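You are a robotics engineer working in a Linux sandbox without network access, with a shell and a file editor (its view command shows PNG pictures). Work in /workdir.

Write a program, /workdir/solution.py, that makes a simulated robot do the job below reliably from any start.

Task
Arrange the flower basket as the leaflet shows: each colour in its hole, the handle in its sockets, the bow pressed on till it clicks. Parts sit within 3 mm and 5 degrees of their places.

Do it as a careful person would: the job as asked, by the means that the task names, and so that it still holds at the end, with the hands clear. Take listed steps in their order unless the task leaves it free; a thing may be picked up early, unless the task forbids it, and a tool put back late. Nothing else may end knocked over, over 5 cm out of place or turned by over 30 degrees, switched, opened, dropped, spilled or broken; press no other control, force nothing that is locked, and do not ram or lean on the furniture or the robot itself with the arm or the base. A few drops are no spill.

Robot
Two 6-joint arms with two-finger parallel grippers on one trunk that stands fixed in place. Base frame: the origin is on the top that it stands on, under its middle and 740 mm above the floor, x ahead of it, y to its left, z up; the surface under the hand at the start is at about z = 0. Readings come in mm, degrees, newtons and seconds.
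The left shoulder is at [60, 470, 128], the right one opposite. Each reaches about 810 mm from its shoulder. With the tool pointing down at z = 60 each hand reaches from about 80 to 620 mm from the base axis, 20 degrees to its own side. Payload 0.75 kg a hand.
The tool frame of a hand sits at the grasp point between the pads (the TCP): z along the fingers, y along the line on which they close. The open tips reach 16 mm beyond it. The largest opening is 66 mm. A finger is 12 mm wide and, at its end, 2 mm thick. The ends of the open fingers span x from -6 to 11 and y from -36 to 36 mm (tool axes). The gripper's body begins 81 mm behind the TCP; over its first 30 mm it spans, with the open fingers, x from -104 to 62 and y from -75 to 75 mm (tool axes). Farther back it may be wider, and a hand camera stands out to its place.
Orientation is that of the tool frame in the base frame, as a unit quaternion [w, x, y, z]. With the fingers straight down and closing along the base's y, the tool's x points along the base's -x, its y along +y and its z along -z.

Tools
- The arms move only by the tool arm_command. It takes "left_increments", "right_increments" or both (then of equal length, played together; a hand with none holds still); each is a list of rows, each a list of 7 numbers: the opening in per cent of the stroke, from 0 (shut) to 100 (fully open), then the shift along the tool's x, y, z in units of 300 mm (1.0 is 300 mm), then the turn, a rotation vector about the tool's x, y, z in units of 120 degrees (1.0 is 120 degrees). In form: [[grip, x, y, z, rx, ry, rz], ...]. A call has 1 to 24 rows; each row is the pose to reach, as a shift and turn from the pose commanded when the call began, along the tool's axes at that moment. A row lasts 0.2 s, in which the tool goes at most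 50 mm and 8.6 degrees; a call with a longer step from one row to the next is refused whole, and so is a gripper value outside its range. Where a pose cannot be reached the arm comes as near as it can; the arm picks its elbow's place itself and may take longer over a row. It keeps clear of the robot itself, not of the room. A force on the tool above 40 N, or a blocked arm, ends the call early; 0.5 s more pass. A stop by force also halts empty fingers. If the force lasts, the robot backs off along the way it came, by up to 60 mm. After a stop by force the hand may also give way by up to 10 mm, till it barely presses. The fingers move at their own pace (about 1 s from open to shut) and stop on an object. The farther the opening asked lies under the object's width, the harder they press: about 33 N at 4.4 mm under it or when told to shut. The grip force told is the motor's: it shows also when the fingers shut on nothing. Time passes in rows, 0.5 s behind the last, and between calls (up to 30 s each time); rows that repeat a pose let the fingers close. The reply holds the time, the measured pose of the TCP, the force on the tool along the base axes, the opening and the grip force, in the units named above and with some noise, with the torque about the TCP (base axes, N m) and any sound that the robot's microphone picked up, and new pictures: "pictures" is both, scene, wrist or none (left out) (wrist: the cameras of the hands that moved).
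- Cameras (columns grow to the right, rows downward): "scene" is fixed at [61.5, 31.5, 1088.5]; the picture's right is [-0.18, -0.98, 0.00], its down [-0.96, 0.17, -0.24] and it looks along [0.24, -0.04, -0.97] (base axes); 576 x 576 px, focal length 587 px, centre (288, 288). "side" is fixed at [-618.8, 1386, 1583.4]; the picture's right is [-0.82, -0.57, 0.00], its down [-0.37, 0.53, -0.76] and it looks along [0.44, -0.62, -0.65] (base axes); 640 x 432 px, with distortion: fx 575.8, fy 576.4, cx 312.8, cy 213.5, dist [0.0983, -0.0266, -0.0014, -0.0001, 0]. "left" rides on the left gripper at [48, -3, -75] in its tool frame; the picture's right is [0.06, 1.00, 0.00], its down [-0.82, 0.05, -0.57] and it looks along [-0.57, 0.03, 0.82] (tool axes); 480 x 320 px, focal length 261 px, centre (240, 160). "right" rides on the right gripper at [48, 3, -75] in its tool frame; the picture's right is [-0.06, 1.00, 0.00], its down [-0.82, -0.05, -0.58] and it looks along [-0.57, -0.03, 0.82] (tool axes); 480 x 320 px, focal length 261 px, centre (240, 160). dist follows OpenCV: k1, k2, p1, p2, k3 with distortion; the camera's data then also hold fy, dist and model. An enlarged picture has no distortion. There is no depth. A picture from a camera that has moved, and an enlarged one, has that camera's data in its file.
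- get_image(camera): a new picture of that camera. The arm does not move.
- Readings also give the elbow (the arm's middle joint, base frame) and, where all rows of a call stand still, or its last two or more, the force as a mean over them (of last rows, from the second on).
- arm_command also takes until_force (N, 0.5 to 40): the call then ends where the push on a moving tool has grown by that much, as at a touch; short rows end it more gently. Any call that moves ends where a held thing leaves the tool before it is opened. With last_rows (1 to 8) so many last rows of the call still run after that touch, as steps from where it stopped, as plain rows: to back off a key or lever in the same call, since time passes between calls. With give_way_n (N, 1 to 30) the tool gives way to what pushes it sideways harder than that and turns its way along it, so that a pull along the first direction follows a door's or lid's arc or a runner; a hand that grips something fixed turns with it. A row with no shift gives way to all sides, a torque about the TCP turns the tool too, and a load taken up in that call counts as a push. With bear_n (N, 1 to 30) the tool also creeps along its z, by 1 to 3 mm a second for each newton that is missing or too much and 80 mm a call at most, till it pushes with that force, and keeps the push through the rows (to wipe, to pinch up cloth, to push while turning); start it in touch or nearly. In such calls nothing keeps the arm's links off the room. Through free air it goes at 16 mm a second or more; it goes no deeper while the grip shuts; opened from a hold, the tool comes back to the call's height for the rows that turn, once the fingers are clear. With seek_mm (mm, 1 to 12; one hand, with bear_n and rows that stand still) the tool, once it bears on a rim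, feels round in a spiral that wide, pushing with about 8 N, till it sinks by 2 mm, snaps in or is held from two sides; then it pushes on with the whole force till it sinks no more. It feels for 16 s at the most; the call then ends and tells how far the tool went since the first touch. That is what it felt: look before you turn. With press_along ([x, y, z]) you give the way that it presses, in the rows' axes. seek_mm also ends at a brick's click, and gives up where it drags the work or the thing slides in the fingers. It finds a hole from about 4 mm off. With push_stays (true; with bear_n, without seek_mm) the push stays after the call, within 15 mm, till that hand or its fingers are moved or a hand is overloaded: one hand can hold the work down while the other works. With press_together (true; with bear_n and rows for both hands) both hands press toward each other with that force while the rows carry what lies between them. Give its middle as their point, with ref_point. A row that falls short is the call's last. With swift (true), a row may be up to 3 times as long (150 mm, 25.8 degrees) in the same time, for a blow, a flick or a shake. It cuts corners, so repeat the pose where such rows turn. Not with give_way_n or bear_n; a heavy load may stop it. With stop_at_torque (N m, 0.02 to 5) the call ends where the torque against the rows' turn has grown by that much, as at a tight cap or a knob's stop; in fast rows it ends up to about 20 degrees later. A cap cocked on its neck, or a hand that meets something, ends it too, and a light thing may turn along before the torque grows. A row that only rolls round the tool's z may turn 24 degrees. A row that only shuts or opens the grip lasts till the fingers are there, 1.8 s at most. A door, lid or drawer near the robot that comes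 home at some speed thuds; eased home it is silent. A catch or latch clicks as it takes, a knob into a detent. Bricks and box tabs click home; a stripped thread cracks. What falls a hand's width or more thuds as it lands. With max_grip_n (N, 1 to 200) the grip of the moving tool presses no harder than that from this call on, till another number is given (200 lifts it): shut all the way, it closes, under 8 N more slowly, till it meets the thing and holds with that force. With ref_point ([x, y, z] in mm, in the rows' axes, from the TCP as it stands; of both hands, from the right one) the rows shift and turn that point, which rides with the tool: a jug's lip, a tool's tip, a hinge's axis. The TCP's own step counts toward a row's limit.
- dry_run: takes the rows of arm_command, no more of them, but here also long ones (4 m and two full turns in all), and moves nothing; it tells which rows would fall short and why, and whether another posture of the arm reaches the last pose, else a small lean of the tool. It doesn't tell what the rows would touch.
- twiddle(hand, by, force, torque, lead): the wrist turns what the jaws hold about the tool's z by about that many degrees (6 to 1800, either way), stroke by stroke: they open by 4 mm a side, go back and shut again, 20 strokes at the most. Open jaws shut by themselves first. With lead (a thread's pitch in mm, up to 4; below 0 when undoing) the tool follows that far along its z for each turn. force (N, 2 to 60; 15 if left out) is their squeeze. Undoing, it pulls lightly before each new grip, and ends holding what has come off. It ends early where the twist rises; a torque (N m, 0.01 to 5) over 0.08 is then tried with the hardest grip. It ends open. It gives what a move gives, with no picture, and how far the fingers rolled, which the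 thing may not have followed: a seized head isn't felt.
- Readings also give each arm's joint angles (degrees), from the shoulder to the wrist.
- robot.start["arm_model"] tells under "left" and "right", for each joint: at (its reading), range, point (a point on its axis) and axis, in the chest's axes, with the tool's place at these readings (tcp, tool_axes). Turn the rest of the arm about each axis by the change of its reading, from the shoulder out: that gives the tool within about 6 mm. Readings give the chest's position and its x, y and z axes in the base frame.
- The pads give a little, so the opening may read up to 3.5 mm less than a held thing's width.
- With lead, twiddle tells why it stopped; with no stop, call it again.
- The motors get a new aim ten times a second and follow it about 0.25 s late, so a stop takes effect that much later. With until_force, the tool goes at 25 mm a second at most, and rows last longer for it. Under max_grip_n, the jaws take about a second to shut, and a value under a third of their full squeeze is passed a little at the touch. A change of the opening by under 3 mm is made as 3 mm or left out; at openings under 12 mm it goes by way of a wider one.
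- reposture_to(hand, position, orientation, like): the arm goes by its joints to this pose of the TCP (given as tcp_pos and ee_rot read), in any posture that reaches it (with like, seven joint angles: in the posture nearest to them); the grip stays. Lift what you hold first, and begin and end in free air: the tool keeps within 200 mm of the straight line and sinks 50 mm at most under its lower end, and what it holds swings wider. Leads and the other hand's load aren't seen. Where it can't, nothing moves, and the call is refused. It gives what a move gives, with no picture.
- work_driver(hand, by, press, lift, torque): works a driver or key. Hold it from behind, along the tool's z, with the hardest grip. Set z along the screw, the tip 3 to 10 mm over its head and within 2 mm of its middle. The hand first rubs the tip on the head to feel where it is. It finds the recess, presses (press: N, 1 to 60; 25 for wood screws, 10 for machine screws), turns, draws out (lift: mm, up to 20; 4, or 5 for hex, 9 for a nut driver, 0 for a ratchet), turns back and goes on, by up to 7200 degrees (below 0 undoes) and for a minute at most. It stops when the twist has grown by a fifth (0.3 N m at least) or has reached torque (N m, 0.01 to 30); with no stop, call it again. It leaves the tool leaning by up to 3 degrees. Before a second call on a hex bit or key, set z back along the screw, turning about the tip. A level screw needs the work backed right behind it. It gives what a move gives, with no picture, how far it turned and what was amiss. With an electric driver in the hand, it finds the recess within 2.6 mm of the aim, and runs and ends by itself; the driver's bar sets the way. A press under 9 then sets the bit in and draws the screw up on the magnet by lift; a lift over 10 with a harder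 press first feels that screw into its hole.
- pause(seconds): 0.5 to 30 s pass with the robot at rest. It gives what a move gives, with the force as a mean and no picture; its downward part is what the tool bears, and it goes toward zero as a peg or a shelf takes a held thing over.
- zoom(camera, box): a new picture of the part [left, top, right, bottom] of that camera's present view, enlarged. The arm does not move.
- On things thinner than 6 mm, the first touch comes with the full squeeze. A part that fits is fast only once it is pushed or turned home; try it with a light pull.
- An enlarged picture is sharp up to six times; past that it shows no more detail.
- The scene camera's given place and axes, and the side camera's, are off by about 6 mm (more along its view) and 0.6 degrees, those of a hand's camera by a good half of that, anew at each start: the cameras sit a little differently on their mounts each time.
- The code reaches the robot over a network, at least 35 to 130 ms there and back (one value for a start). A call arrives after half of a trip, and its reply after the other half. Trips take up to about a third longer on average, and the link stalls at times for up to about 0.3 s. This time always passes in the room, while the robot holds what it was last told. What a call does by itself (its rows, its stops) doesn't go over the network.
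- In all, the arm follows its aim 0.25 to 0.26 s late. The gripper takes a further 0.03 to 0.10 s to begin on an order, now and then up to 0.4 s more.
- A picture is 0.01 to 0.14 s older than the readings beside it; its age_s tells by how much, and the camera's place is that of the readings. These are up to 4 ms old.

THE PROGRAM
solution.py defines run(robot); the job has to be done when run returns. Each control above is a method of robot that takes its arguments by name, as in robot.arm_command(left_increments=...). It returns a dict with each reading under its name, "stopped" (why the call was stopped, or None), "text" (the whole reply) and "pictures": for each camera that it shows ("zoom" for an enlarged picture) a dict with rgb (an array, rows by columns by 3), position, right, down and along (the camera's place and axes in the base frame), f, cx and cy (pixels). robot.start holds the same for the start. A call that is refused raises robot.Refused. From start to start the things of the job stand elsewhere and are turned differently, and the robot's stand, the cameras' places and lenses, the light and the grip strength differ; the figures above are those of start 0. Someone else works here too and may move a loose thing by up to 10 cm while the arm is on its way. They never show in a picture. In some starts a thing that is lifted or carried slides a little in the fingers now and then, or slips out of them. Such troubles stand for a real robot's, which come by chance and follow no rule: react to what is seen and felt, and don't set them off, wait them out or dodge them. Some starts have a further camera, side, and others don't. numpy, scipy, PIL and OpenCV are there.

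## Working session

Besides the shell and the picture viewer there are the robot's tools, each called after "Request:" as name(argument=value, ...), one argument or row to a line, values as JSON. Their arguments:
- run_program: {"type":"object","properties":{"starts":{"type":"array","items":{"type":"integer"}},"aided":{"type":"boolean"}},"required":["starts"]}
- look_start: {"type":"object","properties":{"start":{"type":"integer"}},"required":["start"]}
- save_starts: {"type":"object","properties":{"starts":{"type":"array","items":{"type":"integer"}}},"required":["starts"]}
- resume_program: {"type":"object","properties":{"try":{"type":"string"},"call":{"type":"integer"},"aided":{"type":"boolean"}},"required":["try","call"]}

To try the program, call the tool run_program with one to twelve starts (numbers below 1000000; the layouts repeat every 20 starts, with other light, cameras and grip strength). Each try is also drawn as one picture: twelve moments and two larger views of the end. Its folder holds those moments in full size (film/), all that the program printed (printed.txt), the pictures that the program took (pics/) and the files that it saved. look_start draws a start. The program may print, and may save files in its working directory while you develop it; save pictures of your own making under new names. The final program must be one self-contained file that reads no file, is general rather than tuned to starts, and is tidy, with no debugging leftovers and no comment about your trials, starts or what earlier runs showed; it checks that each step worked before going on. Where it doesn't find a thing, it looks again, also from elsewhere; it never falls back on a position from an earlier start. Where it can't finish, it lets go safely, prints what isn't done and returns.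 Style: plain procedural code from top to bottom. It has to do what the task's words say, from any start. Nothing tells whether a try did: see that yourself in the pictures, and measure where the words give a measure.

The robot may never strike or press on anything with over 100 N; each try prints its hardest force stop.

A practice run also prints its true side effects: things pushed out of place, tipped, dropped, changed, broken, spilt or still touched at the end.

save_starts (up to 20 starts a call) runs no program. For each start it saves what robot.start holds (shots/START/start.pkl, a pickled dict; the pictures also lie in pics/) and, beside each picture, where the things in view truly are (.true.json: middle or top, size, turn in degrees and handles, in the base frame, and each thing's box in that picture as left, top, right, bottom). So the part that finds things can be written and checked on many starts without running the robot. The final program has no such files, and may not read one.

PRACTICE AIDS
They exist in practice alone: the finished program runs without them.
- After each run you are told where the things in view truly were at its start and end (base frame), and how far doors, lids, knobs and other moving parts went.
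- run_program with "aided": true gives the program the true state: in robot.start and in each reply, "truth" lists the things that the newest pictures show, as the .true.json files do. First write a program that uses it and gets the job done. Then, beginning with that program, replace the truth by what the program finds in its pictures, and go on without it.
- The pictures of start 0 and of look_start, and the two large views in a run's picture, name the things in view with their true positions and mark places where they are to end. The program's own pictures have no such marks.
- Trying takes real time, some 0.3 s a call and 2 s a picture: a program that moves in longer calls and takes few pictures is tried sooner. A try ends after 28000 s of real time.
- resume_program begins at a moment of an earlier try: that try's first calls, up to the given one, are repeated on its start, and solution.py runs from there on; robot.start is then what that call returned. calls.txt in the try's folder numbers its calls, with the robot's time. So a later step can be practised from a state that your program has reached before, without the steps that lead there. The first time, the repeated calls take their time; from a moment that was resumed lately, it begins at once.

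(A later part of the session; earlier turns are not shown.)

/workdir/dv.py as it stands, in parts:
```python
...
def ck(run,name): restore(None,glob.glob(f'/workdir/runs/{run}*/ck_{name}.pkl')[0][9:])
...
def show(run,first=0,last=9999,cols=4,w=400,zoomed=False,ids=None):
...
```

```bash
cd /workdir && cat src/p5_planning.py src/dev_hooks.py
```

```text
# ---------------------------------------------------------------- planning

def grasp(place, R, width, opening, merit, final=True):
    """A way to hold a thing: its pose in the tool frame, the openings, and whether it can be fitted from there."""
    return {'p': np.array(place, float), 'R': R, 'width': width, 'opening': opening, 'merit': merit, 'final': final}


def slanted(pitch, skew=0.0):
    """The axes, in the tool frame, of a thing that hangs at this slant within the pads' plane and this skew out of it."""
    return about(1, pitch) @ about(0, 180.0 + skew)


def flower_grasps(name):
    seen = 18 if STEM[name] > 70 else 35
    grasps = [grasp([2.5, 0, 8], slanted(pitch), 21, 32, -abs(pitch - 20) / 30 - 2 * (not 0 <= pitch <= seen))
              for pitch in range(-55, 56, 5)]
    for pitch, skew in itertools.product(range(-120, 121, 10), (0, -15, 15, -30, 30, -42, 42)):
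        if abs(pitch) > 40:
            grasps.append(grasp([2.5, 0, 8], slanted(pitch, skew), 21, 29, -1 - abs(skew) / 15, False))
        if abs(pitch) > 50 and not skew:
            R = slanted(pitch)
            grasps += [grasp([3, 0, 12.5] + 21 * R[:, 2], R, 9.5, 18, -5, False), grasp([3, 0, 13.5] + 34 * R[:, 2], R, 5, 15, -8, False)]
    return grasps


def upright_grasps(held_at, depth, width, opening):
    """For a thing that is held across its x, at this point of it and this far along the fingers."""
    turns = [slanted(pitch) @ about(2, 90.0) for pitch in range(-45, 46, 5)]
    return [grasp([3, 0, depth] - R @ held_at, R, width, opening, -angle(-R[:, 2], Z) / 20) for R in turns]


GRASPS = {name: flower_grasps(name) for name in HOLES}
GRASPS.update(block=upright_grasps(-8 * Z, 10, 56, STROKE), handle=upright_grasps(0 * Z, 9, 11, 26),
              bow=upright_grasps(9 * Z, 10.5, 14, 28))
RISE = dict({name: 50.0 for name in HOLES}, block=50.0, handle=46.0, bow=30.0)


def same_poses(name, p, R):
    """All poses in which a thing looks as it does at these."""
    spins = about(2, np.arange(0, 360, 10.0) if name in HOLES else np.array([0, 180.0]))
    R = np.reshape(R, (-1, 1, 3, 3)) @ spins
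    return np.repeat(np.reshape(p, (-1, 3)), len(spins), 0), R.reshape(-1, 3, 3)


def tool_for(hold, p, R):
    """The tool's pose when a thing, at this pose in the tool frame, has the pose p, R."""
    T = R @ hold[1].T
    return p - T @ hold[0], T


def way_out(T):
    """Upward, but within the plane between the pads."""
    return unit(Z - T[..., 2:, 1] * T[..., 1])


def leeway(q):
    """Degrees to the nearest limit of the joints. The wrist bends less far toward the block on its back."""
    high = Q_HIGH - np.maximum(0, -25 * np.cos(np.radians(q[..., 5:]))) * [0, 0, 0, 0, 1, 0]
    return np.minimum(q - Q_LOW, high - q).min(-1)


def rate(arm, name, grip, p, R, rise, solids):
    """How well the hand gets at the thing, at each of these poses, with this grasp. Hopeless ones are -inf."""
    P, T = tool_for((grip['p'], grip['R']), p, R)
    q = joints_for(arm, P + np.array([0, 0.3, 0.6, 1])[:, None, None] * rise * way_out(T), T)
    room = leeway(q).min(0)
    good = np.nonzero((room > 2) & (abs(T[:, 2, 1]) < 0.65))[0]
    scores = np.full(len(P), -np.inf)
    if len(good):
        low = clearance(*arm_spheres(arm, q[0, good], grip['opening']), FLOOR)
        good = good[low > 1.2]
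    if len(good):
        middles, radii = arm_spheres(arm, q[:, good].reshape(-1, 6), grip['opening'])
        radii = np.where(radii > 0, radii + 3, 0)
        gap = np.minimum(clearance(middles, radii, solids, 10.0), clearance(middles[:, radii > 0], radii[radii > 0], FLOOR, 10.0))
        gap = gap.reshape(4, -1).min(0)
        lean = angle(T[good, :, 2], -Z)
        merit = grip['merit'] - 8 / (1 + gap.clip(0)) - 12 / room[good] - 12 * abs(T[good, 2, 1]) - (lean / 60) ** 4
        scores[good] = np.where(gap > 1, merit, -np.inf)
    return scores


def best_pose(arm, name, grip, p, R, rise, solids):
    """Of all the poses that look the same, the one that suits this grasp best, and its score."""
    p, R = same_poses(name, p, R)
    scores = rate(arm, name, grip, p, R, rise, solids)
    return scores.max(), p[scores.argmax()], R[scores.argmax()]


def surroundings(arm):
    """The solids that an arm, with what it holds, has to keep clear of."""
    return FLOOR + obstacles(but=(ARM[arm]['load'] or ())[:1]) + arm_solids(OTHER[arm], extra=8.0)


def gaps_along(arm, q, solids):
    middles, radii = arm_spheres(arm, q, max(ARM[arm]['width'], ARM[arm]['opening']), ARM[arm]['load'])
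    return np.where(leeway(q) > -3, clearance(middles, radii, solids), -100)


def distance_moved(a, b):
    return (np.radians(abs(a - b)) * [520, 520, 420, 200, 260, 130]).sum(-1) * 0.7


def find_path(arm, goal, margin, count):
    """Waypoints for the joints that keep this margin from everything, as far as the path's two ends allow."""
    state = ARM[arm]
    solids = surroundings(arm)
    ends = np.array([state['q'], goal])
    at_ends = np.minimum(gaps_along(arm, ends, solids), margin) - 1.5
    p, R = true_chain(arm, ends)[:2]
    random = np.random.default_rng(count)
    nodes = [ends, [park_joints(arm)]]
    for k in (0, 1):
        shifts = unit(random.normal([0, 0, 0.8], 1, (count, 3))) * random.uniform(25, 190, (count, 1))
        shifts[:12] = np.kron([[1], [2], [4]], 30 * np.array([Z, -R[k, :, 2], -X, unit(ARM[arm]['base'][0] - p[k]) + Z]))
        near = joints_for(arm, p[k] + shifts, R[k])
        blend = random.uniform(0, 1, (count, 1)) * (random.uniform(size=(count, 6)) < 0.5)
        nodes += [near, near + blend * (ends[1 - k] - near), near + blend * (park_joints(arm) - near)]
    nodes = np.vstack(nodes)
    usable = (leeway(nodes) > 2) & (gaps_along(arm, nodes, solids) > margin)
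    nodes = np.vstack([ends, nodes[2:][usable[2:]]])
    lengths = distance_moved(nodes[:, None], nodes) + 60
    cleared = set()
    for _ in range(5 * count):
        way, before = [1], dijkstra(lengths, indices=0, return_predecessors=True)[1]
        while way[0] > 0:
            way.insert(0, before[way[0]])
        if way[0] < 0:
            break
        for a, b in set(zip(way, way[1:])) - cleared:
            q = np.linspace(nodes[a], nodes[b], int(lengths[a, b] / 12))
            needed = (at_ends + 0.2 * distance_moved(q[:, None], ends)).min(1).clip(max=margin)
            if np.any(gaps_along(arm, q, solids) < needed):
                lengths[a, b] = lengths[b, a] = 0
                break
            cleared.add((a, b))
        else:
            return nodes[way[1:]]
    return None


def viewpoint(arm, points, solids, apart=(), nearest=165.0):
    """Joint readings from which the hand's camera sees the points well, from another side than the eyes in apart."""
    points = np.reshape(points, (-1, 3))
    middle = points.mean(0)
    random = np.random.default_rng(len(apart))
    count = 6000
    nearest = max(nearest, 2.2 * norm(points - middle).max())
    reach = nearest + random.uniform(0, 1, count) ** 1.5 * 160
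    dip = random.uniform(15, 80, count)
    R = about(2, random.uniform(0, 360, count)) @ about(1, 90 + dip) @ about(2, random.normal(-90, 45, count)) @ about(0, -9.0)
    eyes = middle - reach[:, None] * (R @ about(0, 9.0))[..., 2]
    q = joints_for(arm, *tool_for(ARM[arm]['mount'], eyes, R))
    merit = -reach / 100 - abs(dip - 45) / 25 - 10 / leeway(q).clip(1) - distance_moved(q, ARM[arm]['q']) / 1500
    for eye in apart:
        merit -= 6 * (0.7 - np.sin(np.radians(angle(eyes - middle, eye - middle)))).clip(0)
    order = np.argsort(-merit)
    order = order[leeway(q[order]) > 4]
    for first in range(0, len(order), 60):
        some = order[first:first + 60]
        for point in points:
            some = some[in_sight(eyes[some], point, solids) > 1] if len(some) else some
        if len(some):
            some = some[gaps_along(arm, q[some], surroundings(arm)) > 20]
        if len(some):
            return q[some[0]]
    return None


def goal_of(name):
    """Where a part belongs, going by the part that takes it."""
    if name in HOLES:
        p, R = where('block')
        return p + R @ [*HOLES[name], STEM[name] - HOLE_DEPTH], R
    p, R = where('handle' if name == 'bow' else 'basket')
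    return p + R[:, 2] * {'block': BLOCK_RISE, 'handle': LEG, 'bow': STUD_FOOT}[name], R


def levelled(name, R):
    """The same pose of a flower, spun about its stem till its y is level."""
    if name not in HOLES or R[2, 2] > 0.95:
        return R
    return tool_axes(R[:, 2], np.cross(Z, R[:, 2]))


def fitting_grasps(name):
    """The arms and grasps with which a part can be put in its place, and their scores there."""
    solids = obstacles(but=[name])
    found = [(best_pose(arm, name, grip, *goal_of(name), RISE[name], solids)[0], arm, grip)
             for arm in ARMS for grip in GRASPS[name] if grip['final']]
    return [entry for entry in found if entry[0] > -np.inf]


def resting_places(name):
    """Free poses on the board in which a part can be laid down to be picked up anew."""
    spots = np.array([[x, s * y, BOARD_Z] for s in (1, -1) for x in (-115, -80, -45, -10, 20) for y in (0, 70, 130, 180, 230, 290, 350)])
    lying = about(1, np.degrees(np.arccos(9.5 / STEM[name]))) if name in HOLES else np.eye(3)
    turns = about(2, np.arange(0, 360 if name in HOLES else 180, 30.0)) @ lying
    p, R = np.repeat(spots, len(turns), 0), np.tile(turns, (len(spots), 1, 1))
    p[:, 2] += {'block': 36, 'bow': 0}.get(name, 11)
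    spheres = as_spheres(SHAPE[name]['solids'])
    middles = p[:, None] + spheres[:, :3] @ np.swapaxes(R, 1, 2)
    free = (clearance(middles, spheres[:, 3], obstacles(but=[name])) > 20) & np.all(abs(middles[..., :2]) < np.subtract(BOARD_HALF, 8), (1, 2))
    return p[free], R[free]


def plan_pick(name):
    """The best arm, grasp and pose for picking a part up, and where to lay it down if it can't be fitted so."""
    p, R = where(name)
    R = levelled(name, R)
    solids = obstacles(but=[name])
    fitting = fitting_grasps(name)
    plans = []
    for score, arm, grip in fitting:
        here, *at = best_pose(arm, name, grip, p, R, RISE[name], solids)
        plans.append((score + here - grip['merit'], arm, grip, at, None))
    if max([plan[0] for plan in plans], default=-np.inf) < -9 and name != 'handle':
        picks = [(*best_pose(arm, name, grip, p, R, RISE[name], solids), arm, grip) for arm in ARMS for grip in GRASPS[name]]
        picks = sorted([pick for pick in picks if pick[0] > -np.inf], key=lambda pick: -pick[0])
        P, T = resting_places(name)
        flipped = [T, T @ about(2, 180.0)]
        later = np.full(len(P), -30.0)
        for score, arm, grip in sorted(fitting, key=lambda entry: -entry[0])[:24]:
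            for turned in flipped:
                later = np.maximum(later, rate(arm, name, grip, P, turned, RISE[name], solids) + score - grip['merit'])
        some = np.argsort(-later + norm(P - p) / 400)[:60]
        for here, p1, R1, arm, grip in picks[:12] if len(some) else []:
            for turned in flipped:
                scores = rate(arm, name, grip, P[some], turned[some], RISE[name], solids) + later[some] - grip['merit']
                k = some[scores.argmax()]
                plans.append((here + scores.max() - 2, arm, grip, (p1, R1), (P[k], turned[k])))
    return sorted([plan for plan in plans if plan[0] > -np.inf], key=lambda plan: -plan[0])


import pickle, time, os, traceback
DEV = {'n': 0, 'log': [], 'pic': 0, 't0': time.time(), 'time': 0}
np.set_printoptions(precision=2, suppress=True, linewidth=200)
_call = call
def call(name, **kw):
    r = _call(name, **kw)
    DEV['n'] += 1
    DEV['time'] = r.get('time_s') or DEV['time']
    DEV['last'] = r
    if r.get('truth'): DEV['truth'] = r['truth']
    if r.get('stopped'): note('STOPPED', r['stopped'])
    extra = [l for l in r['text'].splitlines() if not l.startswith(('time_s', 'left_', 'right_', 'chest', 'pictures', 'truth', 'taken', 'head pan')) and 'joints allow' not in l]
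    if extra and name != 'zoom': note('text:', ' | '.join(extra)[:400])
    return r
_with_picture = with_picture
def with_picture(name, picture):
    cam = _with_picture(name, picture)
    os.makedirs('cams', exist_ok=True)
    DEV['pic'] = cam['id'] = DEV['n']
    ok, buf = cv2.imencode('.png', cam['rgb'][..., ::-1], [cv2.IMWRITE_PNG_COMPRESSION, 1])
    pickle.dump(dict(cam, rgb=buf, tag=DEV.get('tag', '')), open('cams/%04d.pkl' % DEV['n'], 'wb'))
    return cam
def note(*a):
    print('[%d %.0fs]' % (DEV['n'], DEV['time']), *[np.round(x, 2) if isinstance(x, (float, np.ndarray)) else x for x in a], file=open('log.txt', 'a'))
def checkpoint(name):
    note('CHECKPOINT', name, 'real %.0fs' % (time.time() - DEV['t0']))
    pickle.dump(({k: v for k, v in STATE.items() if k != 'robot'}, ARM, THING, DEV['n']), open('ck_%s.pkl' % name, 'wb'))
def restore(robot, path):
    s, a, t, n = pickle.load(open('/workdir/' + path, 'rb'))
    STATE.update(s); ARM.update(a); THING.update(t); DEV['n'] = n; STATE['robot'] = robot
_fit_outline = fit_outline
def fit_outline(name, views, *a, **k):
    r = _fit_outline(name, views, *a, **k)
    if os.path.isdir('cams'):
        os.makedirs('fits', exist_ok=True)
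        for cam in views:
            if cam.get('id', 0) > DEV['n'] - 4:
                f = 'fits/%04d.pkl' % cam['id']
                old = pickle.load(open(f, 'rb')) if os.path.exists(f) else []
                pickle.dump(old + [(name, r[0], r[1], cam['p'])], open(f, 'wb'))
    return r
_send = send
def send(arm, aims, **o):
    a0, q0 = ARM[arm]['aim'].copy(), ARM[arm]['q'].copy()
    r = _send(arm, aims, **o)
    with open('moves.pkl', 'ab') as f: pickle.dump(dict(arm=arm, n=DEV['n'], a0=a0, q0=q0, aims=np.array(aims), q=ARM[arm]['q'].copy(), force=ARM[arm]['force'], tag=DEV.get('tag', '')), f)
    return r
```

```bash
cd /workdir && cat src/p6_skills.py; cat e5.py e6.py e7.py; cat build.sh lg
```

```text
# ---------------------------------------------------------------- getting about

def travel(arm, goal):
    """Takes the arm to these joint readings round all obstacles."""
    if ARM[arm]['aim_lost']:
        reset_aim(arm)
    for margin, count in ((16, 30), (16, 60), (9, 90), (5, 140)):
        path = find_path(arm, goal, margin, count)
        if path is not None:
            solids = surroundings(arm)
            if not sweep(arm, path, lambda q: gaps_along(arm, q, solids)):
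                raise Trouble('the ' + arm + ' arm met something on its way')
            return
        if not parked(OTHER[arm]) and norm(goal - park_joints(arm)) > 1:
            park(OTHER[arm])
    raise Trouble('the ' + arm + ' arm found no free way')


def parked(arm):
    return abs(ARM[arm]['q'] - park_joints(arm)).max() < 4


def park(arm):
    if not parked(arm):
        travel(arm, park_joints(arm))


def watch(arm, points, hidden_by, apart=()):
    """Takes an empty hand to where its camera sees the points. True if there is such a place."""
    q = viewpoint(arm, points, obstacles(but=hidden_by) + arm_solids(OTHER[arm]), apart)
    if q is not None:
        ARM[arm]['opening'] = STROKE
        travel(arm, q)
        look_by_hand(arm)
    return q is not None


# ---------------------------------------------------------------- finding

def scene_tiles():
    return [look_closely('scene', corners_of([x, y, 10], [150, 185, 0]), 0) for x in (-180, 100) for y in (-335, 0, 335)]


def survey(pictures):
    """Finds all things, in the scene camera's pictures and in these of the hands."""
    front = look_closely('scene', [[x, y, 0] for x in (130, 280) for y in (-330, 330)], 0)
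    tiles = scene_tiles()
    for name in ['leaflet', 'basket', 'block', 'handle', 'bow', *HOLES]:
        score, p, R = best_guess(name, [front], 1) if name == 'leaflet' else best_guess(name, tiles + pictures, len(tiles))
        if score > 0.25:
            THING[name] = {'p': p, 'R': R, 'views': []}
        note('survey', name, score, p)


def refit(name, views, older=()):
    """Fits a resting thing to new pictures and to those that showed it there before. True if the new ones show it."""
    thing = THING[name]
    every = [*views, *older]
    loose = looseness(name)
    score, p, R = climb(name, every, thing['p'][None], thing['R'][None], loose, lambda p, R: likelihood(name, p, R), (1.2, 0.8, 0.5, 0.3))
    p, R, shares, cov = fit_outline(name, every, p, R, 0.6 * loose, (1.5, 1, 0.8, 0.8))
    fresh = match(name, views, p[None], R[None])[0]
    note('refit', name, 'score', score, fresh, 'shares', shares, 'p', p, 'z', R[:, 2], 'moved', p - thing['p'], angle(R[:, 2], thing['R'][:, 2]), 'sd', np.sqrt(np.diag(cov)) * [1, 1, 1, 57, 57, 57])
    if fresh < 0.25:
        return False
    thing.update(p=p, R=R, views=every[:4])
    return True


def inspect(name):
    """Looks at a resting thing from near by, with the scene camera as a second eye. True if it is there."""
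    p, R = where(name)
    points = extent(name, p, R)
    views = [look_closely('scene', points, 25)]
    for arm in sorted(ARMS, key=lambda arm: norm(ARM[arm]['base'][0] - p)):
        if watch(arm, p + np.array([[0, 0, 0], [0, 0, -0.5 * STEM.get(name, 0)]]) @ R.T, [name], [STATE['scene']['p']]):
            return refit(name, [look_closely(arm, points, 15)], views)
    return refit(name, views)


# ---------------------------------------------------------------- picking up

def held(arm, p, R):
    """Notes that the arm's load has this pose now."""
    tool, axes = pose(arm)
    ARM[arm]['load'] = (ARM[arm]['load'][0], (p - tool) @ axes, axes.T @ R)


def as_held(name, R, like):
    """Of the poses that look the same as R, the one nearest to like."""
    if name in HOLES:
        return swing(like[:, 2], R[:, 2]) @ like
    return R @ about(2, 180.0 * (R[:, 1] @ like[:, 1] < 0))


def pick(name, arm, grip, at):
    """Picks a part up with this grasp."""
    state, thing = ARM[arm], THING[name]
    hold = grip['p'], grip['R']
    park(OTHER[arm])
    P, T = tool_for(hold, *at)
    rise = lift_of(name, *at) * way_out(T)
    state['opening'] = grip['opening']
    set_opening(arm, grip['opening'])
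    travel(arm, joints_for(arm, P + rise, T))
    look_by_hand(arm)
    if not refit(name, [look_closely(arm, extent(name, *at), 12)], thing['views']):
        raise Trouble('the ' + name + ' is not where it was')
    P, T = tool_for(hold, thing['p'], as_held(name, thing['R'], at[1]))
    note('settle', settle(arm, P + rise, T, 1.5))
    line(arm, P + 5 * way_out(T), T, 6.0)
    note('settle', settle(arm, P + 5 * way_out(T), T, 1.0, weights=np.array([1, 1, 0.4])))
    line(arm, P, T, 2.0)
    note('settle', settle(arm, P, T, 1.0, tries=2), pose(arm)[0] - P)
    set_opening(arm, 0, max_grip_n=SQUEEZE.get(name, 10))
    note('width', state['width'])
    if not -5 < state['width'] - grip['width'] < 4:
        raise Trouble('the fingers missed the ' + name)
    state['load'] = (name, None, None)
    held(arm, thing['p'], as_held(name, thing['R'], at[1]))
    thing['views'] = []
    line(arm, pose(arm)[0] + 0.3 * rise, T, 4.0)
    line(arm, pose(arm)[0] + 0.7 * rise, T, 8.0)
    check_load(arm, [look_closely(arm, extent(name, *where(name)), 15)])


SQUEEZE = {'block': 20, 'handle': 20, 'bow': 20}


def lift_of(name, p, R):
    return 25.0 if name in HOLES and R[2, 2] < 0.9 else RISE[name]


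def check_load(arm, views):
    """Fits what the arm holds to the pictures."""
    name, place, axes = ARM[arm]['load']
    p0, R0 = where(name)
    tool, T = pose(arm)

    def prior(p, R):
        return np.exp(-0.05 * norm((p - p0) @ T / [5, 1.5, 5]) ** 2 - 0.05 * norm(turn_of(R @ R0.T) @ T / [8, 15, 8]) ** 2)

    score, p, R = climb(name, views, p0[None], R0[None], np.array([2, 2, 2, 4, 4, 4]), prior, (1.2, 0.8, 0.5, 0.3))
    R = as_held(name, R, R0)
    p, R, shares, cov = fit_outline(name, views, p0, R0, [3, 1, 3, 5, 8, 5], (1.5, 1, 0.8, 0.8, 0.8), T, (p, R))
    held(arm, p, R)
    note('load', name, 'score', score, 'shares', shares, 'in hand', ARM[arm]['load'][1], 'change', ARM[arm]['load'][1] - place, turn_of(ARM[arm]['load'][2] @ axes.T), 'sd', np.sqrt(np.diag(cov)) * [1, 1, 1, 57, 57, 57])
    return cov


def let_go(arm, opening, rise):
    """Opens the fingers and draws the hand up."""
    name = ARM[arm]['load'][0]
    p, R = where(name)
    THING[name].update(p=p, R=R, views=[])
    ARM[arm]['load'] = None
    set_opening(arm, opening)
    tool, T = pose(arm)
    line(arm, tool + rise * way_out(T), T, 6.0)


# ---------------------------------------------------------------- fitting

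def ends_of(name):
    """The points of a part that go in first, in its own frame."""
    if name in HOLES:
        return np.array([[0, 0, -STEM[name]]])
    return np.array({'block': [[0, y, -36] for y in (-65, 65)], 'handle': [[0, y, -LEG - PIN] for y in (-SPAN, SPAN)], 'bow': [[0, 0, 0]]}[name], float)


DEPTH = dict({name: HOLE_DEPTH for name in HOLES}, block=36 - BLOCK_RISE, handle=PIN, bow=STUD_TOP - STUD_FOOT)
ANCHOR = dict({name: 'block' for name in HOLES}, block='basket', handle='block', bow='handle')


def above(arm, name, height):
    """The tool's pose that holds the part this high above its place."""
    p, R = goal_of(name)
    return tool_for(ARM[arm]['load'][1:], p + height * R[:, 2], as_held(name, R, where(name)[1]))


def miss_of(name):
    """How far the part's ends lie beside and above their places."""
    p, R = where(name)
    goal, axes = goal_of(name)
    return (p + ends_of(name) @ R.T - goal - ends_of(name) @ as_held(name, axes, R).T) @ axes


def measure(arm, eyes):
    """Measures the held part against the part that takes it."""
    name = ARM[arm]['load'][0]
    goal, axes = goal_of(name)
    p, R = where(name)
    points = np.vstack([extent(name, p, R), goal + ends_of(name) @ axes.T + DEPTH[name] * Z])
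    views = [on_anchor(look_closely(eye, points, 14), ANCHOR[name]) for eye in eyes]
    note('anchor shifts', *[cam['p'] - hand_camera(cam['name'])['p'] for cam in views])
    check_load(arm, views)
    note('miss', miss_of(name))


def line_up(arm, name, height, within):
    load = ARM[arm]['load']
    end = load[1] + load[2] @ ends_of(name).mean(0)
    return settle(arm, *above(arm, name, height), within, end, np.array([1, 1, 0.35]), 8)


def bring(arm, name):
    """Carries a part to just above its place and lines it up by sight."""
    load = ARM[arm]['load']
    grip = grasp(load[1], load[2], ARM[arm]['width'], ARM[arm]['width'] + 10, 0)
    score, p, R = best_pose(arm, name, grip, *goal_of(name), RISE[name], obstacles(but=[name]))
    note('bring', name, score)
    if score == -np.inf:
        raise Trouble('the ' + name + ' cannot be fitted as it is held')
    travel(arm, joints_for(arm, *tool_for(load[1:], p + RISE[name] * Z, R)))
    look_by_hand(arm)
    line(arm, *above(arm, name, DEPTH[name] + 10), 6.0)
    p, R = where(name)
    ends = p + ends_of(name) @ R.T
    eyes = [arm] + [OTHER[arm]] * watch(OTHER[arm], np.vstack([ends, ends - 9 * Z]), [name], [hand_camera(arm)['p']])
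    measure(arm, eyes)
    for attempt in range(4):
        note('line up', line_up(arm, name, DEPTH[name] + 3, 0.5))
        measure(arm, eyes)
        if norm(miss_of(name)[:, :2]).max() < 0.8:
            break
    return eyes


def lay_down(arm, name, rest):
    """Sets a held part down on the board."""
    load = ARM[arm]['load']
    grip = grasp(load[1], load[2], ARM[arm]['width'], ARM[arm]['width'] + 10, 0)
    score, p, R = best_pose(arm, name, grip, rest[0] + 2 * Z, rest[1], 25.0, obstacles(but=[name]))
    note('lay', score, p)
    if score == -np.inf:
        raise Trouble('the ' + name + ' cannot be laid down as it is held')
    P, T = tool_for(load[1:], p, R)
    travel(arm, joints_for(arm, P + 25 * Z, T))
    line(arm, P + 4 * Z, T, 6.0)
    line(arm, P - 1 * Z, T, 2.0)
    note('laid at', where(name)[0] - p, ARM[arm]['force'])
    let_go(arm, grip['opening'], 28)


def fetch(name):
    """Picks a part up so that it can be fitted. Returns the arm."""
    for attempt in range(4):
        inspect(name)
        score, arm, grip, at, rest = plan_pick(name)[0]
        note('plan', name, score, arm, grip['p'], grip['R'][:, 2], rest and rest[0])
        pick(name, arm, grip, at)
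        if rest is None:
            return arm
        lay_down(arm, name, rest)


def run(robot):
    start_arms(robot)
    clear_the_view()
    calibrate_scene()
    pics=[]
    for arm in ARMS:
        pics+=calibrate_arm(arm)
        sweep(arm,[park_joints(arm)])
    survey(pics)
    checkpoint('survey')
    inspect('basket')
    inspect('block')
    sc,arm,grip,at,rest=plan_pick('block')[0]
    note('plan',sc,arm,grip['p'])
    pick('block',arm,grip,at)
    checkpoint('picked')
    eyes=bring(arm,'block')
    checkpoint('brought')
def run(robot):
    restore(robot,'runs/013_start7/ck_brought.pkl')
    arm,name='left','block'
    for h in (14,8,3,0,-3,-6):
        line(arm,*above(arm,name,h),2.0)
        note(h,miss_of(name).ravel(),ARM[arm]['force'],ARM[arm]['sound'])
    measure(arm,['left','right'])
    line(arm,*above(arm,name,0),2.0)
    let_go(arm,66,40)
    note(refit('block',[look_closely(a,extent('block',*where('block')),12) for a in ARMS]))
    note(miss_of('block').ravel())
    for a in ARMS: park(a)
    checkpoint('block')
def run(robot):
    restore(robot,'runs/014_start7/ck_block.pkl')
    for name in ('red','yellow'):
        arm=fetch(name)
        eyes=bring(arm,name)
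        checkpoint(name+'_over')
        for h in (22,14,8):
            line(arm,*above(arm,name,h),2.0)
            note(h,miss_of(name).ravel(),ARM[arm]['force'],ARM[arm]['sound'])
        measure(arm,eyes)
        let_go(arm,30,40)
        note(refit(name,[look_closely(a,extent(name,*where(name)),12) for a in eyes]))
        note(miss_of(name).ravel())
        for a in ARMS: park(a)
        checkpoint(name)
#!/bin/bash
# build.sh main.py : dev build
cd /workdir; cat src/p*.py src/dev_hooks.py > lib.py; cat lib.py "$1" > solution.py; python3 -c "import ast;ast.parse(open('solution.py').read())"
#!/bin/bash
# lg RUN [pattern]
cat runs/$1*/log.txt | grep -v 'survey\|text: taken' | grep -E "${2:-.}" | cut -c1-${3:-230}
```

```bash
cd /workdir && cat dv.py; sed -n 96,112p src/p3_camera.py
```

```text
from lib import *
import glob, json
from PIL import Image
def loadcam(f):
    c=pickle.load(open(f,'rb')); c['rgb']=np.ascontiguousarray(cv2.imdecode(c['rgb'],1)[...,::-1]); return c
def cam_of(run,n): return loadcam(glob.glob(f'/workdir/runs/{run}*/cams/%04d.pkl'%n)[0])
def cams(run): return [loadcam(f) for f in sorted(glob.glob(f'/workdir/runs/{run}*/cams/*.pkl'))]
def ck(run,name): restore(None,glob.glob(f'/workdir/runs/{run}*/ck_{name}.pkl')[0][9:])
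def scaled(c,s):
    return dict(c,rgb=cv2.resize(c['rgb'],None,fx=s,fy=s,interpolation=cv2.INTER_CUBIC if s>1 else cv2.INTER_AREA),f=c['f']*s,c=(c['c']+.5)*s-.5)
def dots(c,P,col=(255,0,0),r=2):
    for u in np.reshape(project(c,P),(-1,2)):
        if abs(u).max()<5000: cv2.circle(c['rgb'],(int(u[0]*16),int(u[1]*16)),int(r*16),col,-1,cv2.LINE_AA,4)
    return c
def poly(c,P,col=(255,0,0),closed=False):
    cv2.polylines(c['rgb'],[np.clip(project(c,P)*16,-1e6,1e6).astype(np.int32)],closed,col,1,cv2.LINE_AA,4); return c
def label(im,t):
    cv2.putText(im,str(t),(3,14),0,.5,(0,0,0),3);cv2.putText(im,str(t),(3,14),0,.5,(255,255,0),1); return im
def sheet(ims,cols=3,out='/workdir/pics/a.png',w=None):
    ims=[label(i['rgb'].copy(),'%s %s'%(i.get('id',''),i.get('tag',''))) if isinstance(i,dict) else i for i in ims]
    if w: ims=[cv2.resize(i,(w,int(i.shape[0]*w/i.shape[1])),interpolation=cv2.INTER_AREA) for i in ims]
    w=max(i.shape[1] for i in ims); rows=[]
    for k in range(0,len(ims),cols):
        h=max(i.shape[0] for i in ims[k:k+cols]); R=np.zeros((h,w*cols,3),np.uint8)
        for j,i in enumerate(ims[k:k+cols]): R[:i.shape[0],j*w:j*w+i.shape[1]]=i
        rows.append(R)
    Image.fromarray(np.vstack(rows)).save(out)
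def rect(c,o,u,v,ur,vr,s=4,grid=10):
    U,V=np.meshgrid(np.arange(ur[0],ur[1],1/s),np.arange(vr[0],vr[1],1/s))
    P=o+U[...,None]*u+V[...,None]*v
    uv=project(c,P).astype(np.float32)
    im=cv2.remap(c['rgb'],uv,None,cv2.INTER_CUBIC)
    if grid:
        ov=im.copy()
        for a in range(int(np.ceil(ur[0]/grid))*grid,int(ur[1]),grid):
            x=int(round((a-ur[0])*s)); cv2.line(ov,(x,0),(x,im.shape[0]),(255,0,0) if a==0 else (0,200,255),1)
            if a%(2*grid)==0: cv2.putText(im,str(a),(x+1,10),0,.35,(255,0,255),1); cv2.putText(ov,str(a),(x+1,10),0,.35,(255,0,255),1)
        for a in range(int(np.ceil(vr[0]/grid))*grid,int(vr[1]),grid):
            y=int(round((a-vr[0])*s)); cv2.line(ov,(0,y),(im.shape[1],y),(255,0,0) if a==0 else (0,200,255),1)
            if a%(2*grid)==0: cv2.putText(im,str(a),(0,y-1),0,.35,(255,0,255),1); cv2.putText(ov,str(a),(0,y-1),0,.35,(255,0,255),1)
        im=cv2.addWeighted(im,.6,ov,.4,0)
    return im
def base_run(s): return '012_start%d/'%s if s in (1,4,5,10,17) else ('010' if s<10 else '011')+'_start%d/'%s
def load_start(s):
    STATE.clear(); r=base_run(s); restore(None,'runs/'+r+'ck_cal.pkl')
    cs=[loadcam(f) for f in sorted(glob.glob('/workdir/runs/'+r+'cams/*.pkl'))]
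    out=[]
    for c in cs:
        if c['name']=='scene': out.append(dict(c,p=STATE['scene']['p'],R=STATE['scene']['R']))
        elif c['f']<300: out.append(dict(c,**{k:v for k,v in hand_camera(c['name'],c['q']).items() if k in('p','R','tool')}))
    return out
def truth_of(s):
    T={}
    for f in glob.glob(f'/workdir/shots/{s}/pics/*.true.json'):
        for t in json.load(open(f))['things']: T[t['name']]=t
    o=np.array(T['grey parts board']['centre'])*[1,1,0]
    out={}
    for n,t in T.items():
        k=n.split()[0] if 'bunch' in n else n.split()[-1]
        out[k]=dict(c=np.array(t['centre'])-o,yaw=t['yaw'],tilt=t['tilt'],L=t['size'][2])
        if 'bunch' in n:
            a=np.radians(t['yaw']-90); b=np.radians(t['tilt']); up=np.array([np.sin(b)*np.cos(a),np.sin(b)*np.sin(a),np.cos(b)])
            if (s,k) in ((1,'red'),(7,'pink'),(14,'pink')): up[:2]*=-1
            if (s,k)==(15,'pink'): up=unit([.6,.02,-.8])
            if (s,k)==(15,'yellow'): up=unit([.52,-.1,-.85])
            out[k].update(up=up,head=out[k]['c']+up*(t['size'][2]/2-12.5))
    return out
def load_scene(s):
    cs=load_start(s)
    for c in cs: c['arms']={a:park_joints(a) for a in ARMS}
    THING.clear()
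    if 'neutral' in STATE and 'grey' not in STATE: return cs
    STATE['neutral']={'scene':tints(STATE['grey'])+[.08,.02]}
    for a in ARMS:
        B=[]
        for c in cs:
            if c['name']==a:
                uv,w=grid_points(c,0); B.append(sample(cv2.medianBlur(c['rgb'],9),uv[sample(finger_mask(c),uv)==0]) if len(uv) else np.zeros((0,3)))
        STATE['neutral'][a]=np.median(tints(np.vstack(B)),0)+[.08,.02]
    THING.clear()
    return cs
def draw(c,name,p,R,col=(255,0,255),r=1):
    for colour,_,pts in SHAPE[name]['outline']:
        P,N,ok=silhouette(pts,(c['p']-p)@R); dots(c,p+P[ok]@R.T,col,r)
    return c
def crop(c,p,half,size=200):
    uv=project(c,p); h=half*c['f']/norm(c['p']-p); s=size/2/h
    M=np.array([[s,0,size/2-s*uv[0]],[0,s,size/2-s*uv[1]]])
    return dict(c,rgb=cv2.warpAffine(c['rgb'],M,(size,size),flags=cv2.INTER_CUBIC),f=c['f']*s,c=(c['c']-uv)*s+size/2,images={})
def set_truth(s):
    T=truth_of(s); THING.clear()
    for a in ARMS: ARM[a]['q']=park_joints(a); ARM[a]['width']=66
    for n in HOLES: THING[n]={'p':T[n]['head'],'R':tool_axes(T[n]['up'],[.1,.9,0])}
    Rz=lambda t:about(2,t['yaw']-90.)
    THING['block']={'p':T['block']['c']+18*Z,'R':Rz(T['block'])}
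    THING['bow']={'p':T['bow']['c']-(8-2*(T['bow']['tilt']>5))*Z,'R':Rz(T['bow'])}
    THING['basket']={'p':LINER_Z*Z,'R':np.eye(3)}
    THING['handle']={'p':STAND+LEG*Z,'R':np.eye(3)}
    l=T.get('leaflet'); THING['leaflet']={'p':(l['c']-[95,0,0])*[1,1,0],'R':about(2,l['yaw']+90.)} if l else {'p':np.array([175.,0,0]),'R':np.eye(3)}
    return T
ORDER=['block',*HOLES,'handle','bow']
def show(run,first=0,last=9999,cols=4,w=400,zoomed=False,ids=None):
    ims=[]
    for f in sorted(glob.glob(f'/workdir/runs/{run}*/cams/*.pkl')):
        n=int(f[-8:-4])
        if (n in ids) if ids else first<=n<=last:
            c=loadcam(f)
            if zoomed and c['f']<300: continue
            g=f.replace('/cams/','/fits/')
            if os.path.exists(g):
                for name,p,R,cp in pickle.load(open(g,'rb')): draw(dict(c,p=cp),name,p,R,r=1.0)
            ims.append(c)
    sheet(ims,cols,w=w)
def moves(run):
    out=[]
    with open(glob.glob(f'/workdir/runs/{run}*/moves.pkl')[0],'rb') as f:
        while True:
            try: out.append(pickle.load(f))
            except EOFError: return out
    return zoom(name, np.r_[middle - half, middle + half])


# ---------------------------------------------------------------- calibration by the board's grid

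def tints(rgb):
    """Warmth and greenness of each pixel, whatever its brightness."""
    r, g, b = np.moveaxis(np.log(np.asarray(rgb, np.float32) + 4), -1, 0)
    return np.stack([r - b, g - (r + b) / 2], -1)


def grid_points(cam, margin=30):
    """Pixels on the thin bright lines of the board, and their weights."""
    ground = on_level(cam, pixel_grid(cam), BOARD_Z)
    distance = norm(ground - cam['p'])
    inside = (abs(ground[..., 0]) < 135 + margin) & (abs(ground[..., 1]) < 385 + margin)
    inside &= 20 * cam['f'] * (cam['p'][2] - BOARD_Z) / distance ** 2 > 7
```

```bash
cd /workdir && ./lg 015 . 260 | sed -n 1,60p; ls runs/015*/cams; cat t19.py
```

```text
[149 199s] refit red score 0.85 0.76 shares [0.76 0.74] p [ 35.38 279.81  18.47] z [-0.08  0.98  0.19] moved [ 0.55 -0.41  1.41] 3.04 sd [0.33 0.3  0.55 0.54 3.51 0.74]
[149 199s] plan red -17.04 left [-17.68  -0.     8.85] [-0.98 -0.   -0.17] [-45. 180.  17.]
[153 208s] refit red score 0.84 0.62 shares [0.67 0.95 0.78] p [ 35.73 279.67  18.07] z [-0.1   0.98  0.17] moved [ 0.35 -0.13 -0.4 ] 1.48 sd [0.24 0.26 0.47 0.53 3.51 0.64]
[155 210s] settle 1.18
[157 212s] settle 0.98
[158 214s] settle 0.92 [ 0.61  0.63 -0.3 ]
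[159 216s] width 6.3
[162 218s] load red score 0.48 shares [0.64] in hand [-16.48  -1.15   6.79] change [-1.18 -0.62 -0.91] [-0.21  0.04  1.22] sd [0.65 1.94 2.41 7.84 4.92 1.69]
[162 218s] lay -1.02 [-45. 180.  19.]
[167 234s] laid at [-0.93  0.56 -0.14] [-1.7  1.1  4.5]
[173 241s] refit red score 0.5 0.74 shares [0.9  0.94] p [-50.47 185.6   17.43] z [-0.96 -0.27  0.09] moved [-4.54  5.04 -1.43] 14.6 sd [0.29 0.39 0.65 3.43 1.16 0.51]
[173 241s] plan red -5.52 left [2.5 0.  8. ] [-0.71 -0.   -0.71] None
[177 247s] refit red score 0.64 0.76 shares [0.94 0.86 0.94] p [-50.57 186.09  17.15] z [-0.96 -0.26  0.09] moved [-0.1   0.49 -0.28] 0.75 sd [0.25 0.28 0.6  3.44 1.1  0.46]
[177 247s] settle 1.35
[181 252s] settle 0.93
[182 253s] settle 0.67 [ 0.02 -0.58 -0.33]
[183 255s] width 19.6
[186 258s] load red score 0.67 shares [0.83] in hand [ 3.9  -1.49  7.99] change [ 0.54 -0.34  0.26] [ 0.37 -0.   -0.37] sd [0.84 0.45 2.92 5.22 7.79 0.66]
[186 258s] bring red -1.63
[193 269s] anchor shifts [0. 0. 0.] [0.13 0.12 0.11]
[193 269s] load red score 0.8 shares [0.88 0.86] in hand [ 4.17 -0.78  7.46] change [ 0.27  0.71 -0.52] [ 1.08  2.03 -1.11] sd [0.31 0.93 0.38 0.82 0.37 4.97]
[193 269s] miss [[ 0.15 -2.65 39.41]]
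[201 275s] line up 1.03
[203 275s] anchor shifts [0. 0. 0.] [ 0.09 -0.26 -0.24]
[203 275s] load red score 0.8 shares [0.8  0.71] in hand [4.09 0.02 7.28] change [-0.08  0.8  -0.19] [ 0.55 -0.57 -0.59] sd [0.31 0.9  0.39 0.81 0.35 4.98]
[203 275s] miss [[ 1.    1.1  31.57]]
[211 282s] line up 0.4
[213 282s] anchor shifts [0. 0. 0.] [ 0.11 -0.36 -0.32]
[213 282s] load red score 0.8 shares [0.76 0.78] in hand [3.75 0.   8.01] change [-0.34 -0.02  0.73] [ 0.23  2.09 -0.19] sd [0.31 0.87 0.38 0.75 0.44 4.97]
[213 282s] miss [[ 0.39 -1.45 31.28]]
[221 289s] line up 0.42
[223 289s] anchor shifts [0. 0. 0.] [ 0.14 -0.28 -0.25]
[223 289s] load red score 0.81 shares [0.74 0.82] in hand [3.92 0.8  8.02] change [0.17 0.8  0.01] [ 0.29 -0.64 -0.35] sd [0.28 0.91 0.4  0.72 0.34 4.98]
[223 289s] miss [[-0.2   0.98 31.56]]
[231 296s] line up 0.48
[233 296s] anchor shifts [0. 0. 0.] [ 0.12 -0.27 -0.24]
[233 296s] load red score 0.79 shares [0.74 0.89] in hand [3.78 0.74 8.2 ] change [-0.14 -0.06  0.18] [-0.28 -0.16  0.3 ] sd [0.28 0.88 0.39 0.69 0.35 4.98]
[233 296s] miss [[-0.47  0.08 30.32]]
[233 296s] CHECKPOINT red_over real 140s
[234 298s] 22 [-1.64 -0.46 25.65] [ 3.4 -4.4  0.1] 
[235 300s] 14 [-0.89  0.18 14.98] [-0.9  0.8  1.3] 
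[236 302s] 8 [ 1.64 -1.02  5.67] [-3.   3.  -0.3] 
[238 302s] anchor shifts [ 1.35 -0.32  0.14] [ 0.81 -0.85 -0.56]
[238 302s] load red score 0.74 shares [0.75 0.81] in hand [3.38 1.15 8.9 ] change [-0.4   0.41  0.7 ] [-0.96  1.03  1.12] sd [0.35 0.77 0.4  3.6  0.66 4.98]
[238 302s] miss [[-0.38 -0.88  5.55]]
[242 306s] refit red score 0.68 0.67 shares [1.   0.91] p [ 13.61 -46.82  97.38] z [-0.03  0.07  1.  ] moved [-1.56  1.75 -4.81] 4.93 sd [0.32 0.58 0.43 3.58 0.67 3.57]
[242 306s] True
[242 306s] [1.22 2.67 0.88]
[244 315s] CHECKPOINT red real 171s
[249 322s] refit yellow score 0.71 0.76 shares [0.95 0.98] p [  94.38 -383.62   17.65] z [-0.98  0.11  0.16] moved [-1.08  0.43  0.48] 4.01 sd [0.27 0.3  0.44 3.51 0.53 0.62]
[249 322s] plan yellow -10.89 right [2.5 0.  8. ] [ 1. -0. -0.] [-115. -130.   17.]
[254 333s] refit yellow score 0.75 0.76 shares [1.   0.86 1.  ] p [  94.96 -384.13   17.81] z [-0.98  0.11  0.17] moved [ 0.58 -0.5   0.16] 0.5 sd [0.24 0.23 0.41 3.51 0.5  0.63]
[254 333s] settle 1.38
[255 335s] settle 0.88
[256 337s] settle 0.54 [ 0.37 -0.34  0.21]
[257 338s] width 19.2
[260 341s] load yellow score 0.71 shares [0.71] in hand [1.62 1.06 7.16] change [-0.62  0.54 -0.16] [-0.01  0.82 -1.06] sd [1.02 0.41 2.81 4.88 1.6  0.97]
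[260 341s] lay -1.05 [-115. -130.   19.]
0146.pkl
0148.pkl
0149.pkl
0152.pkl
0153.pkl
0162.pkl
0170.pkl
0172.pkl
0173.pkl
0176.pkl
0177.pkl
0186.pkl
0188.pkl
0191.pkl
0192.pkl
0193.pkl
0202.pkl
0203.pkl
0212.pkl
0213.pkl
0222.pkl
0223.pkl
0232.pkl
0233.pkl
0237.pkl
0238.pkl
0241.pkl
0242.pkl
0245.pkl
0248.pkl
0249.pkl
0253.pkl
0254.pkl
0260.pkl
from dv import *
ck('015','red_over'); ims=[]
def fits(run,n): return pickle.load(open(glob.glob(f'runs/{run}*/fits/%04d.pkl'%n)[0],'rb'))
for n in (149,153,173,177,193,249,254):
    c=cam_of('015',n); name,p,R,cp=[f for f in fits('015',n) if f[0] in HOLES][0]
    u=-R[:,2]; v=unit(np.cross(u,p-c['p'])); ims.append(rect(dict(c,p=cp),p,v,u,(-13,13),(-16,68),8,0))
    ws=[]
    for a in (15,19,23,25,27,30,40,50,56,58,60):
        s=np.arange(-8,8,.1); prof=sample(cv2.GaussianBlur(c['rgb'].astype(np.float32),(0,0),.7),project(dict(c,p=cp),p+a*u+s[:,None]*v))
        g=norm(np.gradient(prof,axis=0)); m=len(s)//2
        ws.append(s[m+5+g[m+5:].argmax()]-s[g[:m-5].argmax()])
    print(n,np.array(ws))
    for a in range(-10,70,10): cv2.line(ims[-1],(0,(a+16)*8),(40,(a+16)*8),(255,255,0))
sheet(ims,7)
# holes and block edges
for run,n in (('013',105),('015',193),('015',233),('013',92)):
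    c=cam_of(run,n); name='basket' if n==92 else 'block'
    p,R=where(name) if n!=105 else (np.array([-68,260.18,41.16]),about(2,13.))
    p,R,sh,_=fit_outline(name,[c],p,R,looseness(name))
    for colour,rough,pts in unhidden(name,c,p,R):
        P,N,_=silhouette(pts,(c['p']-p)@R); o,s,px=edge_offsets(c,colour,p+P@R.T,N@R.T,1.5)
        print(n,name,len(pts),'median offset %.2f'%np.median(o[s>.5]),'x-sides %.2f'%np.median(o[(s>.5)&(abs(N[:,0])>.6)]),'y-sides %.2f'%np.median(o[(s>.5)&(abs(N[:,1])>.6)]),p)
```

```bash
cd /workdir && cat > t20.py <<'E'
from dv import *
ck('015','red_over')
show('015',ids=[192,193,232,233],cols=2,w=640)
E
python3 t20.py
```

```text
(no output)
```

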